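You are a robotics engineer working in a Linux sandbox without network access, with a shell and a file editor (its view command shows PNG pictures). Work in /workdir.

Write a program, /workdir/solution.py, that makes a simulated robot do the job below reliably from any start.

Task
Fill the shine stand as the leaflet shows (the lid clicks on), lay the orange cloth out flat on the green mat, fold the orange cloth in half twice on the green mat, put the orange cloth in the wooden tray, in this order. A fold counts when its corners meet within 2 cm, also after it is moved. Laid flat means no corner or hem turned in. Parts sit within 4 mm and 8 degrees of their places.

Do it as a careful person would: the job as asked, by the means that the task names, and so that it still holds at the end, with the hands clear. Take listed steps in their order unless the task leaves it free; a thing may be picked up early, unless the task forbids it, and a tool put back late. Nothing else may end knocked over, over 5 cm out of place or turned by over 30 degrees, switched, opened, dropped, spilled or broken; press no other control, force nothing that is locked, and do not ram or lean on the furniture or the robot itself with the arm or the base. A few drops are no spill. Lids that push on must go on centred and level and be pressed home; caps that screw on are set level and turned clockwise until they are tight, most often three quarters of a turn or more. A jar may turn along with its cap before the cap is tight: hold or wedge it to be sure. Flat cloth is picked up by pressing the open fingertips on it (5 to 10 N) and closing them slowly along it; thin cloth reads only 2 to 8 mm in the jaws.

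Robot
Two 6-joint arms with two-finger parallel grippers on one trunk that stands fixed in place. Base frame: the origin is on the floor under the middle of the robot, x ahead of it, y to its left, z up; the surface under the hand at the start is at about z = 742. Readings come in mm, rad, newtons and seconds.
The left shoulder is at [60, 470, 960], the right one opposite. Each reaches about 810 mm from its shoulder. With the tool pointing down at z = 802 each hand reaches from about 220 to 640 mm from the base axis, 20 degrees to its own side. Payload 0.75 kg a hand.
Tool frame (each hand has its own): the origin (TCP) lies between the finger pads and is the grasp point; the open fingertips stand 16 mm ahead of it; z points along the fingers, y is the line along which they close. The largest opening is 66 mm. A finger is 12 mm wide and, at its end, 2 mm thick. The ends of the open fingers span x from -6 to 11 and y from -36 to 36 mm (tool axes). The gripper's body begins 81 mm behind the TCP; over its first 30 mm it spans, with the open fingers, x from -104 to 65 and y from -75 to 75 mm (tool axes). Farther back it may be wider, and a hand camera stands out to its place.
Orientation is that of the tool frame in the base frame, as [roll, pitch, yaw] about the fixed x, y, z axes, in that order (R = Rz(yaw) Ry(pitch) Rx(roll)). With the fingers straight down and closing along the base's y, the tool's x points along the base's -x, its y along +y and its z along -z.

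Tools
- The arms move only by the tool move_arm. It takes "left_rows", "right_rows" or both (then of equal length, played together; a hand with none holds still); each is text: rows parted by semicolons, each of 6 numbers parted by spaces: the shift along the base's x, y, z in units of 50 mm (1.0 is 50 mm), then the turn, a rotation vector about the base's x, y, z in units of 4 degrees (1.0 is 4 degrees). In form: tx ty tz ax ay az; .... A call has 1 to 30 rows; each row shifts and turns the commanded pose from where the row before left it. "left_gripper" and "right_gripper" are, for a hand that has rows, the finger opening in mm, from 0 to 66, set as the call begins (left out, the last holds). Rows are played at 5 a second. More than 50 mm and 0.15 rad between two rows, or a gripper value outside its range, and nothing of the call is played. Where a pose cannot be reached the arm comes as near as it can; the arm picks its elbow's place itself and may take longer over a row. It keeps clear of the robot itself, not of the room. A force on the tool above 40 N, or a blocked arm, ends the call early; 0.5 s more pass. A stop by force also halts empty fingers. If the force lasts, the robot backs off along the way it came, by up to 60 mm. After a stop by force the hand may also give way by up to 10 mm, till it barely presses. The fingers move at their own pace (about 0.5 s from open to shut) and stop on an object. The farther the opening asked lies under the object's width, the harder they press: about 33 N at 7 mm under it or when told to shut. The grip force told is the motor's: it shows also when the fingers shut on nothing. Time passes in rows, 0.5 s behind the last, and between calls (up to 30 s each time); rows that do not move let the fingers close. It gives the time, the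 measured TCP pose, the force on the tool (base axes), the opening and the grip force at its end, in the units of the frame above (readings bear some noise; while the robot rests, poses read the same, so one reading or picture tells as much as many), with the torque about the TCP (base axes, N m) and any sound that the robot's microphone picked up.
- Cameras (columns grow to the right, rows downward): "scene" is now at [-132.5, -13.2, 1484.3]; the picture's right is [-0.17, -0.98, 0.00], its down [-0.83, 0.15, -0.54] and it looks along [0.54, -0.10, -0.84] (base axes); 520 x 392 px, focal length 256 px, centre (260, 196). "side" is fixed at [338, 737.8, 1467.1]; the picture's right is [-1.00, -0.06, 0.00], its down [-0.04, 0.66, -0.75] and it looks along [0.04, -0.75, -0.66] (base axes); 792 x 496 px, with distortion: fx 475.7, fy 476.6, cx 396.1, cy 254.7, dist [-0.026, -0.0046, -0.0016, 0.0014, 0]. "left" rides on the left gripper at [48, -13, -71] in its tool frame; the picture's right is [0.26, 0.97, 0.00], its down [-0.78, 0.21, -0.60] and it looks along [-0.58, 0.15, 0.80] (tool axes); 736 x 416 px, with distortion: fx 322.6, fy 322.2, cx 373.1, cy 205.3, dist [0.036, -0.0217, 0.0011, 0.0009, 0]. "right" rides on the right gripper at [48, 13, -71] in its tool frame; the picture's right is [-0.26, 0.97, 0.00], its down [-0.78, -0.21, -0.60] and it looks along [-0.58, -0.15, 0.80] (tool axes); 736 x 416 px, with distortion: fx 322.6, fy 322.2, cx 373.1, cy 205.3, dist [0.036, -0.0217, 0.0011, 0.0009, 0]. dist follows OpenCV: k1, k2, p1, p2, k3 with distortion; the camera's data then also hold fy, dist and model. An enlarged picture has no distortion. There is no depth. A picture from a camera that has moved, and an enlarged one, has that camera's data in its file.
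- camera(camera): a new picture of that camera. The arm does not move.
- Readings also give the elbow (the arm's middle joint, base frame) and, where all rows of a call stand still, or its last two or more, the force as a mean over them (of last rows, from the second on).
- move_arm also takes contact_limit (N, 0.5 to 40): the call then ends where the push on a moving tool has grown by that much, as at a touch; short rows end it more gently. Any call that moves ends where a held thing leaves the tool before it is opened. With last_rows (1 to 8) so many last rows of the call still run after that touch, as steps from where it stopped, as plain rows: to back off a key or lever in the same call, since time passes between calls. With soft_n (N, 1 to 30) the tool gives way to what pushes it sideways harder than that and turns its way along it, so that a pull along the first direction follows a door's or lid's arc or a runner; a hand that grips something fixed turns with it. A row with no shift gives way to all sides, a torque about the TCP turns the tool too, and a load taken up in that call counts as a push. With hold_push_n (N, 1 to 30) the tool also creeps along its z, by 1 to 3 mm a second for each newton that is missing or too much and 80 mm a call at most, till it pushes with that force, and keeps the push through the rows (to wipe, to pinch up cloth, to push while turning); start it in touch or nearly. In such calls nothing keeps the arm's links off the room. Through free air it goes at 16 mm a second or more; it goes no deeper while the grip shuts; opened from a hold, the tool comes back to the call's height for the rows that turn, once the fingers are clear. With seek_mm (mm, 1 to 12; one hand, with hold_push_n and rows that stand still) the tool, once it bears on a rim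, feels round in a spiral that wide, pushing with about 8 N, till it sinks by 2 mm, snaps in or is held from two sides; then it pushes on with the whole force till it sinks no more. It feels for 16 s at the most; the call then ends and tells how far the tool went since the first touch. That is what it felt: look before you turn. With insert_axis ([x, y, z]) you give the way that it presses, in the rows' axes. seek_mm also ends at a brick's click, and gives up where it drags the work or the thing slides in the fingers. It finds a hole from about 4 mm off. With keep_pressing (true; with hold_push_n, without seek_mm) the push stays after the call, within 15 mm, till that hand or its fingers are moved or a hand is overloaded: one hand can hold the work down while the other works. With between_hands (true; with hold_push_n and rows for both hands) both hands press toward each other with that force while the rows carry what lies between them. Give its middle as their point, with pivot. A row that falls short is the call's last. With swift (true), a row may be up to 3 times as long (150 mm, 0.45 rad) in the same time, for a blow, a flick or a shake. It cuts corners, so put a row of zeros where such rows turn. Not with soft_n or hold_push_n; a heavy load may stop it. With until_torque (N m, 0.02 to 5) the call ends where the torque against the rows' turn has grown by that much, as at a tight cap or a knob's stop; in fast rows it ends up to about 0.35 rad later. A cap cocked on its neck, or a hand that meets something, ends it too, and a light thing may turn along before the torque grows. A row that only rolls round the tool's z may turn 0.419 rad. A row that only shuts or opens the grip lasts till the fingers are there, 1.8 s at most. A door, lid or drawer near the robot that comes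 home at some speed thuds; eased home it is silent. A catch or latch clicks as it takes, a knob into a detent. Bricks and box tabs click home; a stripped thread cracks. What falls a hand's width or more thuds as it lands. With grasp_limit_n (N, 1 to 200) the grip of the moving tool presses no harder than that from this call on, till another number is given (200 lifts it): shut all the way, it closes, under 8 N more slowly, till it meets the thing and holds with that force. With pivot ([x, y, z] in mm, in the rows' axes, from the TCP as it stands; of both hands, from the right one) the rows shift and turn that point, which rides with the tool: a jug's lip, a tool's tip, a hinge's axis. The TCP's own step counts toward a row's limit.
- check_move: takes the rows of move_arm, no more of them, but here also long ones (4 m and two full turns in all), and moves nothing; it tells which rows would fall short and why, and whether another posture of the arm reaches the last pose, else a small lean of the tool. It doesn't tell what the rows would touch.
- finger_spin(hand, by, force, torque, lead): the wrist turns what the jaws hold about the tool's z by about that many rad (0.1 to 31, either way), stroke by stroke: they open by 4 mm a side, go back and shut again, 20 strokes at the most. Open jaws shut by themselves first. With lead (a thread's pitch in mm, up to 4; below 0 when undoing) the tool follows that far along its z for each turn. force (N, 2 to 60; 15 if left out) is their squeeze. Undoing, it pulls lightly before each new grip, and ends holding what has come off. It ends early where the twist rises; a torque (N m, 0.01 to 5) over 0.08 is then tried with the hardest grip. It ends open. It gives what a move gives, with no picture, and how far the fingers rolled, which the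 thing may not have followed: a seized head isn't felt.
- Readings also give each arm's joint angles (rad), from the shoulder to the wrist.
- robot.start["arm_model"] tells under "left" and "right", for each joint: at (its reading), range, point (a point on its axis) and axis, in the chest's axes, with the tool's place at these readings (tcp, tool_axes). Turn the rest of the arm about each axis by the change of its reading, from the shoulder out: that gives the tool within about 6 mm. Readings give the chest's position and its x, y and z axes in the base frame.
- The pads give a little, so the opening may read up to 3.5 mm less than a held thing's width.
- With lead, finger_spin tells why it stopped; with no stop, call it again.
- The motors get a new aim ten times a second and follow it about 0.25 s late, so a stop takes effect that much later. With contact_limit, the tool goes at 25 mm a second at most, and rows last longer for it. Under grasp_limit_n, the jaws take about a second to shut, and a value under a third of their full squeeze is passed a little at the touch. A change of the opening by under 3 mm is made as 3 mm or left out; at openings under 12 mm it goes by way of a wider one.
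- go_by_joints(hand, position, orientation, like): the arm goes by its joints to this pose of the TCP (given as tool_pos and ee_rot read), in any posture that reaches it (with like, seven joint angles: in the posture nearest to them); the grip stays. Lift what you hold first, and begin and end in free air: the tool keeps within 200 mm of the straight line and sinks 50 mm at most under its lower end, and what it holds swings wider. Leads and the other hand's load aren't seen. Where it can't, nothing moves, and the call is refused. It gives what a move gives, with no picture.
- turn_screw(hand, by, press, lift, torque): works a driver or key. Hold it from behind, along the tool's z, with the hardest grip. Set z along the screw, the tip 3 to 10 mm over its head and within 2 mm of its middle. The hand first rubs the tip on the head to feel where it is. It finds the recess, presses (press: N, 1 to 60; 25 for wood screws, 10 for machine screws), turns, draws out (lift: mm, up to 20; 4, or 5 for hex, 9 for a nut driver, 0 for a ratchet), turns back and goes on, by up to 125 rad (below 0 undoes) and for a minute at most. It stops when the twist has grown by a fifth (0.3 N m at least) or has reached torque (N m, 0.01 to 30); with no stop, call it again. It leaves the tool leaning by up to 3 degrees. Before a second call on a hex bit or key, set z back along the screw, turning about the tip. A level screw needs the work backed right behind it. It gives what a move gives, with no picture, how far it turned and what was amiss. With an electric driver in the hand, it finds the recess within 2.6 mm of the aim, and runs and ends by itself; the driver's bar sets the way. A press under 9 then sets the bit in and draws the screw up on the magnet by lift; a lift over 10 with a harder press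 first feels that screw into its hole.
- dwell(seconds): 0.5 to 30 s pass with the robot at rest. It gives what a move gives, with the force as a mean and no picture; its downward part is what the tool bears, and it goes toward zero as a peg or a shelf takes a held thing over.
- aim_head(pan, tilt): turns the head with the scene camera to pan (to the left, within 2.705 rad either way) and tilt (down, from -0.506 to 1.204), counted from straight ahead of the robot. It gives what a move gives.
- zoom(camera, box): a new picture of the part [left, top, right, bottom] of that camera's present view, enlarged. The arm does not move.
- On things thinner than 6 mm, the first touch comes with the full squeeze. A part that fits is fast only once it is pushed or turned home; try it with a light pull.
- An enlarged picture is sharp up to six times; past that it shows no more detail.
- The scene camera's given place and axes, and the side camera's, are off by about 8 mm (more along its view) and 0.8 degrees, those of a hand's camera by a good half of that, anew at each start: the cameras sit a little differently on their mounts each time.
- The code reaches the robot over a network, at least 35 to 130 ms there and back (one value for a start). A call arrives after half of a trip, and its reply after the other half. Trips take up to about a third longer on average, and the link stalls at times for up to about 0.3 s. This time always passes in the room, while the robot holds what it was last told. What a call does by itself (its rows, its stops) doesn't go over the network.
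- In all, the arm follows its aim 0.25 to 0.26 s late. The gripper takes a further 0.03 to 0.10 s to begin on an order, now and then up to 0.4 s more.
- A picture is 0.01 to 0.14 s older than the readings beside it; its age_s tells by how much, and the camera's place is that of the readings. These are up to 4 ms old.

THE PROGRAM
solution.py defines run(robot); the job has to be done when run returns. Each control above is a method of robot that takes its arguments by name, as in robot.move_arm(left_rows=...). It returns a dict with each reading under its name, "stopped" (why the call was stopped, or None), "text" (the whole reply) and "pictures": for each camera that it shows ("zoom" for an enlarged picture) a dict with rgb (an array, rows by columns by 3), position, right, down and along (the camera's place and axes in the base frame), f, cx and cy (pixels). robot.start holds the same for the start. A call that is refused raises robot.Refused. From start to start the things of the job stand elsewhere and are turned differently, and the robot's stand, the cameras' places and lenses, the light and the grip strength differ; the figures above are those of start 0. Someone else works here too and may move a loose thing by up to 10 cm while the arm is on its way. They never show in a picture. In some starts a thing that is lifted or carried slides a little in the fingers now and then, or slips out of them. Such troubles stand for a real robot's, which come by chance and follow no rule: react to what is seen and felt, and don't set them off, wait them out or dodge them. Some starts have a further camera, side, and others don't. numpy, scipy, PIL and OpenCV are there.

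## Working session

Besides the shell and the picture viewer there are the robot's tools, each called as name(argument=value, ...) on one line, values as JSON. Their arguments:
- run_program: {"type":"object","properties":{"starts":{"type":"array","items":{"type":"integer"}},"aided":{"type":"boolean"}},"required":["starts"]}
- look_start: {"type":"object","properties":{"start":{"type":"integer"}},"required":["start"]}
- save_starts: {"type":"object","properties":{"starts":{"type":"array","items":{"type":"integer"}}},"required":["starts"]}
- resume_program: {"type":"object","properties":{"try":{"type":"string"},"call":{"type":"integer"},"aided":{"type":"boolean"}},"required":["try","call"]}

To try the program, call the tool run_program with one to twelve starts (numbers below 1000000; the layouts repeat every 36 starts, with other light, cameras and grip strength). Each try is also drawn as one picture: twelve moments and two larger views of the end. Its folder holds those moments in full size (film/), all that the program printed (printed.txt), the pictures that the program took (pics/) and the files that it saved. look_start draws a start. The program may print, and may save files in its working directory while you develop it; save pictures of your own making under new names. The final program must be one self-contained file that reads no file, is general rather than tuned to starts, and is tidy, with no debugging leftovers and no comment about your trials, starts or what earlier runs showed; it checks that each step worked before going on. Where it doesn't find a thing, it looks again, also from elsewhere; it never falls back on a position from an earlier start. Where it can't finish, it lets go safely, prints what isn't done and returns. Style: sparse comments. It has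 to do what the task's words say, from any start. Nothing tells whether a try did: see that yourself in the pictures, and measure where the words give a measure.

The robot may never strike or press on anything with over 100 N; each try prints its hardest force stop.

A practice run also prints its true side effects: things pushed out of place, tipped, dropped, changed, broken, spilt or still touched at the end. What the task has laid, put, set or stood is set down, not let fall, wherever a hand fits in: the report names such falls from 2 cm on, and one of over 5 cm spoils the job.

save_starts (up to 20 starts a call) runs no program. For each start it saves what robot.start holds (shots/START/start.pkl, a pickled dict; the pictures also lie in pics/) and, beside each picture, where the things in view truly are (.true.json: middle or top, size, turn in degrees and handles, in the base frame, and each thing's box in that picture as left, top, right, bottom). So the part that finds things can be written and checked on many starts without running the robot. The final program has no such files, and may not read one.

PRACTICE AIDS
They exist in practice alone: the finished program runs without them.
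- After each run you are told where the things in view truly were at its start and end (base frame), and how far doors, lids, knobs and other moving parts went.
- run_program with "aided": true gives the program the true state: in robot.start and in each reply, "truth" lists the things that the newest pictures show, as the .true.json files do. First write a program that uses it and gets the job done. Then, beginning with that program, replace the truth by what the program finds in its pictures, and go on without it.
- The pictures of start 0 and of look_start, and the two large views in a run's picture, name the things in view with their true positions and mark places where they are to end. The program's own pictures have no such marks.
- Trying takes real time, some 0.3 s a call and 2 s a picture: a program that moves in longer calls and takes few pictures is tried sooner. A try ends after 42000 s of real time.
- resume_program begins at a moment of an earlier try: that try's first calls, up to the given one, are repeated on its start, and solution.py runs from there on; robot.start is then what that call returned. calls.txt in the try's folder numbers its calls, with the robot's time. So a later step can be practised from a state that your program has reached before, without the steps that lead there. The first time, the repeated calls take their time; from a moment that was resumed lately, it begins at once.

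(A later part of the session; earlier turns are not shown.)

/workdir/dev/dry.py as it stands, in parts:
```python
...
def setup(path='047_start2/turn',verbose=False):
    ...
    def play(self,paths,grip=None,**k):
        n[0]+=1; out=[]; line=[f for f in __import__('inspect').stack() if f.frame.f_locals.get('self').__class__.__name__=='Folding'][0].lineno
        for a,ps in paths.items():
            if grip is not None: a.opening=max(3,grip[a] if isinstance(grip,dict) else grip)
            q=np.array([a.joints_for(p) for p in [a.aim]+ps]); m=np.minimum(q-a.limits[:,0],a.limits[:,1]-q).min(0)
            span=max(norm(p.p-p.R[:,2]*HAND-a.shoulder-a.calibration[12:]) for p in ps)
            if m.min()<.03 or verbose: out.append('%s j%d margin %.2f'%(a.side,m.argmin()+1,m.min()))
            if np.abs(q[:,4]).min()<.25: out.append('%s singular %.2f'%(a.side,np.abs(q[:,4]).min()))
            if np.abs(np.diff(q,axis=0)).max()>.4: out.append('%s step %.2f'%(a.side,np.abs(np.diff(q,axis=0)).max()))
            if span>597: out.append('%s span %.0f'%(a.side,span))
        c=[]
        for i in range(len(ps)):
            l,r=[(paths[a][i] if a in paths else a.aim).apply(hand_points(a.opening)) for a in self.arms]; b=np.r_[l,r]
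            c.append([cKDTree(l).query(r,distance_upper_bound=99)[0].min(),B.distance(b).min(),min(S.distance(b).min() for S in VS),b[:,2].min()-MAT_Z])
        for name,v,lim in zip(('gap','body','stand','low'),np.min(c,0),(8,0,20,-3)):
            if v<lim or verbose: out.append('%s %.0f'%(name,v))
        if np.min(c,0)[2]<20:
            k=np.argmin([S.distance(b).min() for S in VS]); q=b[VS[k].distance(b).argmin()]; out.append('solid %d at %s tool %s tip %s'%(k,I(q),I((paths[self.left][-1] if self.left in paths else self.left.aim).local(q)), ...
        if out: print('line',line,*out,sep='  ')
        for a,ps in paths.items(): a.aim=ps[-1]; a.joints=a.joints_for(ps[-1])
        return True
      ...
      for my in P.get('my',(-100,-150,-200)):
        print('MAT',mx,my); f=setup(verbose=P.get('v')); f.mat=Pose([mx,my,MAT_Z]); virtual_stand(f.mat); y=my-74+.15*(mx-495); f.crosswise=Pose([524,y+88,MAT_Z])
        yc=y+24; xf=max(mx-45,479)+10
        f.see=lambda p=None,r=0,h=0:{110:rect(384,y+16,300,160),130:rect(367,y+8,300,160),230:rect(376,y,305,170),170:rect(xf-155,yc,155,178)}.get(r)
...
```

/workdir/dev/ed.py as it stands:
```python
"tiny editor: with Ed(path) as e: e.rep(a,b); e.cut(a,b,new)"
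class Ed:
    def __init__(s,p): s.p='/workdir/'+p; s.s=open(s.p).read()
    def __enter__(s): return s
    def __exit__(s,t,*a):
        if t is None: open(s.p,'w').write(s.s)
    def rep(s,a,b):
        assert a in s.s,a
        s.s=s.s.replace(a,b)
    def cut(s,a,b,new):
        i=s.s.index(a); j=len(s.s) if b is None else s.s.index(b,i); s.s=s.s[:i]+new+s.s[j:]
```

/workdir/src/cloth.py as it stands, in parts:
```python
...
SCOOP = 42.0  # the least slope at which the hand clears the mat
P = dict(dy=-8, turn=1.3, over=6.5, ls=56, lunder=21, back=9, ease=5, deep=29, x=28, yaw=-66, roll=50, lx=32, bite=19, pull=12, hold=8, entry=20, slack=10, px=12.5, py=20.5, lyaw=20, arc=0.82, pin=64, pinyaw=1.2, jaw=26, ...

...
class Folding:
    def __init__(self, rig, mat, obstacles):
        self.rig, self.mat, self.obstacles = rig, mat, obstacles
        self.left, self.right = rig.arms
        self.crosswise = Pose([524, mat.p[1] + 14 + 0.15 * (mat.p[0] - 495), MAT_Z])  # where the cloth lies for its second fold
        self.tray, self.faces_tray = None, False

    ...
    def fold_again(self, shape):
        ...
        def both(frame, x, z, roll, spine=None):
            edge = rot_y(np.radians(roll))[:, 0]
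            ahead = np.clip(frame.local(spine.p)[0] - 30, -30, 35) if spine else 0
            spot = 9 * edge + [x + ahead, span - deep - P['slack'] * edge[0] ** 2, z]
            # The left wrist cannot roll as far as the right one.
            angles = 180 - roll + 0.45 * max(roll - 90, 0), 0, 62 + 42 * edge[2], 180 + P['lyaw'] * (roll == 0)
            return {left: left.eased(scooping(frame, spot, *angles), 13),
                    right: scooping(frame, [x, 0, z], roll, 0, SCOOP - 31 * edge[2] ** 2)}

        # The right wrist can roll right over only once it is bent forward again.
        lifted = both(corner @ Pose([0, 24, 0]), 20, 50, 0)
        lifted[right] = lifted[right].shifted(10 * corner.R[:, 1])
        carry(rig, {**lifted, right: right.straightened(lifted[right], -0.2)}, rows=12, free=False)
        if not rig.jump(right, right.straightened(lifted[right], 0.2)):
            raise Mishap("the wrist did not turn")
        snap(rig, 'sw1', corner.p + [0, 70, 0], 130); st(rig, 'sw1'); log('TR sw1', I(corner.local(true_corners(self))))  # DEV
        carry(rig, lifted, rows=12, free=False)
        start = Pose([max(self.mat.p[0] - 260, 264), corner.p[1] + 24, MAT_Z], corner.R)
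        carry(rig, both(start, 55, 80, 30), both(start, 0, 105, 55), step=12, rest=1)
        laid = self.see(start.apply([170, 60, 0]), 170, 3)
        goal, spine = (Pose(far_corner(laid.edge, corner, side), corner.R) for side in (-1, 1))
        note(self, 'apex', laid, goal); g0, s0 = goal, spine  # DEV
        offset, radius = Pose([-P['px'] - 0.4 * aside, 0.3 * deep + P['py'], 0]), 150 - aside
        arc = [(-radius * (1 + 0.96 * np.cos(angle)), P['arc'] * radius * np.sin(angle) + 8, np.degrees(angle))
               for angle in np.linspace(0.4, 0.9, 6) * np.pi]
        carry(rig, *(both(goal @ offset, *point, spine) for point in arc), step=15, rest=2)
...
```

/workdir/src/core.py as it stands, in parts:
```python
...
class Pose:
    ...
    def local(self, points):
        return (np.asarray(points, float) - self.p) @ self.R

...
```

```bash
cd /workdir; PYTHONPATH=dev python3 - <<'E'
from ed import Ed
with Ed('src/cloth.py') as e:
    e.rep("angles = 180 - roll + 0.45 * max(roll - 90, 0), 0, 62 + 42 * edge[2], 180 + P['lyaw'] * (roll == 0)",
          "slope = np.interp(roll, [0, 30, 55, 90, 126, 144, 162, 172], [62, 41, 28, 20, 37, 53, 65, 70])\n            angles = 180 - min(roll, 45 + roll / 2), 0, slope, 180 + P['lyaw'] * (roll == 0)")
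    e.rep("mat.p[1] + 14 + 0.15","mat.p[1] + 10 + 0.15")
    e.rep("corner.p[1] + 24, MAT_Z]","corner.p[1] + 20, MAT_Z]")
    e.rep("frame.local(spine.p)[0] - 30,","frame.local(spine.p)[0] - 26,")
    e.rep("arc=0.82","arc=0.88")
    e.rep("px=12.5","px=13.5")
    e.rep("dy=-8, turn=1.3, over=6.5","dy=-7.5, turn=1.3, over=7")
with Ed('dev/dry.py') as e:
    e.rep("y=my-74+","y=my-78+"); e.rep("yc=y+24","yc=y+31"); e.rep("max(mx-45,479)+10","max(mx-45,479)+14")
E
cd tmp; sed -i 's/(8,0,20,-3)/(8,0,25,-3)/; s/np.min(c,0)\[2\]<20/np.min(c,0)[2]<25/' ../dev/dry.py;  python3 ../dev/dry.py "mx=[440,485,505,545],my=[-100,-150,-205]" | grep -v "right singular 0...$"
```

```text
MAT 440 -100
line  482  gap 8
MAT 440 -150
line  482  gap 8
MAT 440 -205
line  140  left j2 margin -0.05  left span 599
line  381  right singular 0.20  right step 0.43
line  394  stand 24  solid 2 at [479,23,853] tool [-38,-76,-112] tip [448,-111,783]
line  398  stand 25  solid 0 at [395,23,781] tool [-110,-24,-81] tip [457,-113,763]
line  399  stand 25  solid 0 at [395,23,781] tool [-110,-24,-81] tip [457,-113,763]
line  400  stand 20  solid 2 at [460,20,913] tool [-38,-76,-78] tip [437,-99,873]
MAT 485 -100
MAT 485 -150
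line  400  left j6 margin 0.03
MAT 485 -205
line  140  left j2 margin 0.00
line  381  right singular 0.20  right step 0.42
MAT 505 -100
MAT 505 -150
MAT 505 -205
line  140  left j2 margin 0.02
line  381  right singular 0.20  right step 0.42
MAT 545 -100
MAT 545 -150
MAT 545 -205
line  381  right singular 0.20  right step 0.41
```

```bash
cd /workdir; grep -n "P\[\|P\.get\|^P = " src/*.py | cut -c1-200; sed -n 296,420p src/cloth.py
```

```text
src/cloth.py:13:P = dict(dy=-7.5, turn=1.3, over=7, ls=56, lunder=21, back=9, ease=5, deep=29, x=28, yaw=-66, roll=50, lx=32, bite=19, pull=12, hold=8, entry=20, slack=10, px=13.5, py=20.5, lyaw=20, a
src/cloth.py:30:    axes = arm.easy_tool(tip + FINGERTIP[2] * UP, yaw).R
src/cloth.py:132:            return {arm: scooping(fold, [x, y, z], 180 * (arm is self.left), 26, slope, P['lyaw'] * (arm is self.left))}
src/cloth.py:253:        frame = hem_frame(*ends) @ Pose([-P['over'], P['dy'], 0], rot_z(np.radians(P['turn'])))
src/cloth.py:300:        return hand_at(self.left, frame @ Pose(spot, rot_z(np.radians(P['lyaw']))), np.zeros(3), 0, *np.radians([roll, tilt]))
src/cloth.py:307:        x = laid.local(spine)[0] + P['lx']
src/cloth.py:314:        self.press(shape, pin, P['hold'])
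src/cloth.py:315:        self.scoop(left, fold, P['ls'], P['lunder'], P['back'])
src/cloth.py:316:        span += 19 - P['lunder'] + P['back']
src/cloth.py:320:        top = laid.apply([x, span - P['pull'], 52])
src/cloth.py:325:        for entry, depth in ((20, P['deep']), (10, 35), (26, 41)):
src/cloth.py:329:            go(rig, {right: scooping(corner, [P['x'], 18, 6], 0, 40, 40)}, {right: scooping(corner, [P['x'], -35, 12], 0, 40, 40)}, grip=40, step=10)
src/cloth.py:336:        x = 0.7 * (lx - P['lx'])
src/cloth.py:338:        def tracing(x, y, z=8, yaw=P['yaw'], slope=38, roll=P['roll']):
src/cloth.py:345:        last = (P['x'], depth, 6)
src/cloth.py:346:        go(rig, {left: self.pinching(corner, [lx, span - 9 - P['ease'], 44], 30, -5), right: tracing(38, depth + 5, 7, -55, 36, 0)}, step=5)
src/cloth.py:348:        go(rig, {left: self.pinching(corner, [lx, span - 5 - P['ease'], 34], 24, -12), right: tracing(*last, 0, 40, 0)}, rows=12)
src/cloth.py:371:            spot = 9 * edge + [x + ahead, span - deep - P['slack'] * edge[0] ** 2, z]
src/cloth.py:374:            angles = 180 - min(roll, 45 + roll / 2), 0, slope, 180 + P['lyaw'] * (roll == 0)
src/cloth.py:391:        offset, radius = Pose([-P['px'] - 0.4 * aside, 0.3 * deep + P['py'], 0]), 150 - aside
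src/cloth.py:392:        arc = [(-radius * (1 + 0.96 * np.cos(angle)), P['arc'] * radius * np.sin(angle) + 8, np.degrees(angle))
src/cloth.py:424:                    if P.get('fail') == step.__name__: P['fail'] = None; raise Mishap('forced')  # DEV
src/cloth.py:478:        pin = {left: touching(left, spine.apply([0, P['pin'], 6]), left.outward(spine.p) + P['pinyaw'])}
src/cloth.py:479:        go(rig, {**raised(pin, 110), **at(spine, -30, 110, 50, P['jaw'])}, grip={left: 0, right: P['jaw']})
src/cloth.py:481:        self.scoop(right, spine, P['slope'], P['under'])
src/core.py:374:        line, long = tip - self.shoulder - self.calibration[12:], FOREARM + HAND + FINGERTIP[2]
src/pair.py:13:    excess = arm.overreach(tip + (HAND + FINGERTIP[2]) * back, -back)
        arm = arm or self.right; view = hand_view(self.rig, arm); cv2.imwrite('v_%s.png' % name, view.rgb[..., ::-1]); keep(name, view, frame, true_corners(self), arm.pose)  # DEV
        log('TR', name, I(frame.local(true_corners(self))), 'tip', I(frame.local(arm.pose.apply(FINGERTIP))), 'lag', I(arm.aim.twist_to(arm.pose)[:3]), 'F', I(arm.force), [round(a.opening, 1) for a in self.rig.arms])  # DEV

    def pinching(self, frame, spot, tilt, roll=0.0):
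        return hand_at(self.left, frame @ Pose(spot, rot_z(np.radians(P['lyaw']))), np.zeros(3), 0, *np.radians([roll, tilt]))

    def take_end(self, shape):
        """Lifts the near end by its fold, slips a finger under it and follows the edge to the corners."""
        rig, left, right = self.rig, self.left, self.right
        spine, near, far, _ = (corner.p for corner in shape.extremes())
        laid = Pose(near, rot_z(heading(far - near)))
        x = laid.local(spine)[0] + P['lx']
        fold = Pose(shape.edge_at(laid, x), laid.R @ rot_z(np.pi))
        corner, span = laid, laid.local(fold.p)[1] - 19
        pin = {right: scooping(laid, [x, span - 40, 3], slope=44)}
        if not rig.jump_near(right, scooping(laid, [x, 60, 90], slope=38), True):
            raise Miss("the wrist did not turn")
        go(rig, {left: self.pinching(laid, [x, span, 120], 25), **raised(pin, 50)}, grip={left: 26, right: 0})
        self.press(shape, pin, P['hold'])
        self.scoop(left, fold, P['ls'], P['lunder'], P['back'])
        span += 19 - P['lunder'] + P['back']
        carry(rig, {left: self.pinching(laid, [x, span - 16, 24], 40)}, step=8)
        self.dev('t0', corner)  # DEV
        go(rig, raised(pin, 15), {right: scooping(laid, [x, 55, 33], slope=44)}, step=12)
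        top = laid.apply([x, span - P['pull'], 52])
        carry(rig, {left: self.pinching(laid, laid.local(top), 42, 6)}, step=5)
        corner = Pose(self.see(near + [0, 50, 0], 130).corner_toward(laid, (-1, -1)).p, laid.R)
        x, y, _ = corner.local(top)
        snap(rig, 'up', near + [0, 50, 0], 130); log('TR up', I(corner.local(true_corners(self))), 'span', round(y), I(laid.local(corner.p)))  # DEV
        for entry, depth in ((20, P['deep']), (10, 35), (26, 41)):
            held = self.trace(corner, x, y + 24, y - entry, depth)
            if held:
                return (corner, y + 24, *held)
            go(rig, {right: scooping(corner, [P['x'], 18, 6], 0, 40, 40)}, {right: scooping(corner, [P['x'], -35, 12], 0, 40, 40)}, grip=40, step=10)
            carry(rig, {left: self.pinching(corner, [x, y, 52], 42, 6)}, step=10)
        raise Mishap("the corners could not be taken together")

    def trace(self, corner, lx, span, y, depth):
        """Follows the lifted edge to its corners and grips them; returns how far they stand out of the grip."""
        rig, left, right = self.rig, self.left, self.right
        x = 0.7 * (lx - P['lx'])

        def tracing(x, y, z=8, yaw=P['yaw'], slope=38, roll=P['roll']):
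            return scooping(corner, [x, y, z], roll, 66, slope, yaw)

        go(rig, {right: tracing(-14, 10, 40, -45, 34, 5)}, {right: tracing(x - 20, y - 16, 22)}, grip=66, step=15)
        rig.settle({right: tracing(x - 16, y, 8)}, 2, 2)
        go(rig, {right: tracing(x + 32, y - 6, 8)}, step=8)
        self.dev('t1', corner); snap(rig, 'in', corner.p + [0, 70, 0], 130)  # DEV
        last = (P['x'], depth, 6)
        go(rig, {left: self.pinching(corner, [lx, span - 9 - P['ease'], 44], 30, -5), right: tracing(38, depth + 5, 7, -55, 36, 0)}, step=5)
        self.dev('t2', corner)  # DEV
        go(rig, {left: self.pinching(corner, [lx, span - 5 - P['ease'], 34], 24, -12), right: tracing(*last, 0, 40, 0)}, rows=12)
        self.dev('t3', corner)  # DEV
        go(rig, {right: scooping(corner, last, 0, 34, 40)}, rows=2, grip=0, grasp_limit_n=200)
        held = self.see(corner.p, 110, 21)
        ray = held.view.pose.p - at_height(held.corner_toward(corner, (-1, -1)).p, MAT_Z + 21)
        eye, ray = right.pose.local(held.view.pose.p), ray @ right.pose.R
        aside, _, deep = (eye - ray * eye[1] / ray[1] - FINGERTIP) * [1, 1, -1]
        true = (right.pose.local(true_corners(self))[[0, 3]] - FINGERTIP) * [1, 1, -1]  # DEV
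        log('TR held', I([aside, deep]), I(true), round(right.opening, 1)); note(self, 'held', held, corner)  # DEV
        if right.opening > 2.05 and aside + deep < 75 and deep > 8:
            return min(aside, 5 + 0.72 * aside), min(deep, 38)
        return None

    def fold_again(self, shape):
        """Turns the near half over onto the far one, like a page."""
        rig, left, right = self.rig, self.left, self.right
        if norm(shape.centre - self.crosswise.p) > 30:
            shape = self.swing(shape, shape.box()[0], self.crosswise)
        corner, span, aside, deep = self.take_end(shape)

        def both(frame, x, z, roll, spine=None):
            edge = rot_y(np.radians(roll))[:, 0]
            ahead = np.clip(frame.local(spine.p)[0] - 26, -30, 35) if spine else 0
            spot = 9 * edge + [x + ahead, span - deep - P['slack'] * edge[0] ** 2, z]
            # The left wrist cannot roll as far as the right one.
            slope = np.interp(roll, [0, 30, 55, 90, 126, 144, 162, 172], [62, 41, 28, 20, 37, 53, 65, 70])
            angles = 180 - min(roll, 45 + roll / 2), 0, slope, 180 + P['lyaw'] * (roll == 0)
            return {left: left.eased(scooping(frame, spot, *angles), 13),
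                    right: scooping(frame, [x, 0, z], roll, 0, SCOOP - 31 * edge[2] ** 2)}

        # The right wrist can roll right over only once it is bent forward again.
        lifted = both(corner @ Pose([0, 24, 0]), 20, 50, 0)
        lifted[right] = lifted[right].shifted(10 * corner.R[:, 1])
        carry(rig, {**lifted, right: right.straightened(lifted[right], -0.2)}, rows=12, free=False)
        if not rig.jump(right, right.straightened(lifted[right], 0.2)):
            raise Mishap("the wrist did not turn")
        snap(rig, 'sw1', corner.p + [0, 70, 0], 130); st(rig, 'sw1'); log('TR sw1', I(corner.local(true_corners(self))))  # DEV
        carry(rig, lifted, rows=12, free=False)
        start = Pose([max(self.mat.p[0] - 260, 264), corner.p[1] + 20, MAT_Z], corner.R)
        carry(rig, both(start, 55, 80, 30), both(start, 0, 105, 55), step=12, rest=1)
        laid = self.see(start.apply([170, 60, 0]), 170, 3)
        goal, spine = (Pose(far_corner(laid.edge, corner, side), corner.R) for side in (-1, 1))
        note(self, 'apex', laid, goal); g0, s0 = goal, spine  # DEV
        offset, radius = Pose([-P['px'] - 0.4 * aside, 0.3 * deep + P['py'], 0]), 150 - aside
        arc = [(-radius * (1 + 0.96 * np.cos(angle)), P['arc'] * radius * np.sin(angle) + 8, np.degrees(angle))
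               for angle in np.linspace(0.4, 0.9, 6) * np.pi]
        carry(rig, *(both(goal @ offset, *point, spine) for point in arc), step=15, rest=2)
        goal, spine = corner_under_hand(rig, right, self.mat, goal), corner_under_hand(rig, left, self.mat, spine)
        log('TR drift', I(g0.local(goal.p)[:2]), I(g0.local([s0.p, spine.p])[:, :2])); snap(rig, 'lowh', goal.apply([-60, 70, 0]), 150); log('TR low', I(goal.local(true_corners(self)))); self.place = goal  # DEV
        place = goal @ offset
        carry(rig, both(place, -3, 20, 172, spine), step=8)
        go(rig, {left: left.aim}, grip=22)
        go(rig, {left: left.aim.shifted(-24 * left.aim.R[:, 2])}, {left: left.aim.shifted([-20, 14, 110])}, step=12)
        rig.park(left)
        rig.settle({right: scooping(place, [0, 0, 14], 175)}, 1.0, 3)
        self.dev('set', goal)  # DEV
        go(rig, {right: scooping(place, [0, 0, 14], 175, 14)}, grip=14)
        go(rig, {right: scooping(place, [0, -deep - 16, 16], 175, 14)}, step=6)
        self.dev('out', goal)  # DEV
        go(rig, {right: right.aim.shifted(110 * UP)})
        rig.park()
        shape = self.see(goal.apply([-75, 85, 0]), 170, 6)
        log('is_folded2', I(shape.box()[1]), round(shape.area / shape.box()[1].prod(), 2), int(shape.creases(25)), int(shape.creases(35)), I(goal.local(shape.extremes()[2].p)))  # DEV
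        if not shape.measures(CLOTH_LENGTH / 2 + 10, CLOTH_WIDTH / 2 + 18, 24):
            note(self, 'bad2', shape, self.mat)  # DEV
            raise Trouble("the corners of the second fold do not meet")
        return shape

    def fold(self):
        """Lays the cloth flat and folds it twice, starting afresh where a step goes wrong."""
        steps = [self.turn_over, self.spread, self.flatten, self.fold_once, self.turn, self.fold_again]
        for round_ in range(5):
            try:
```

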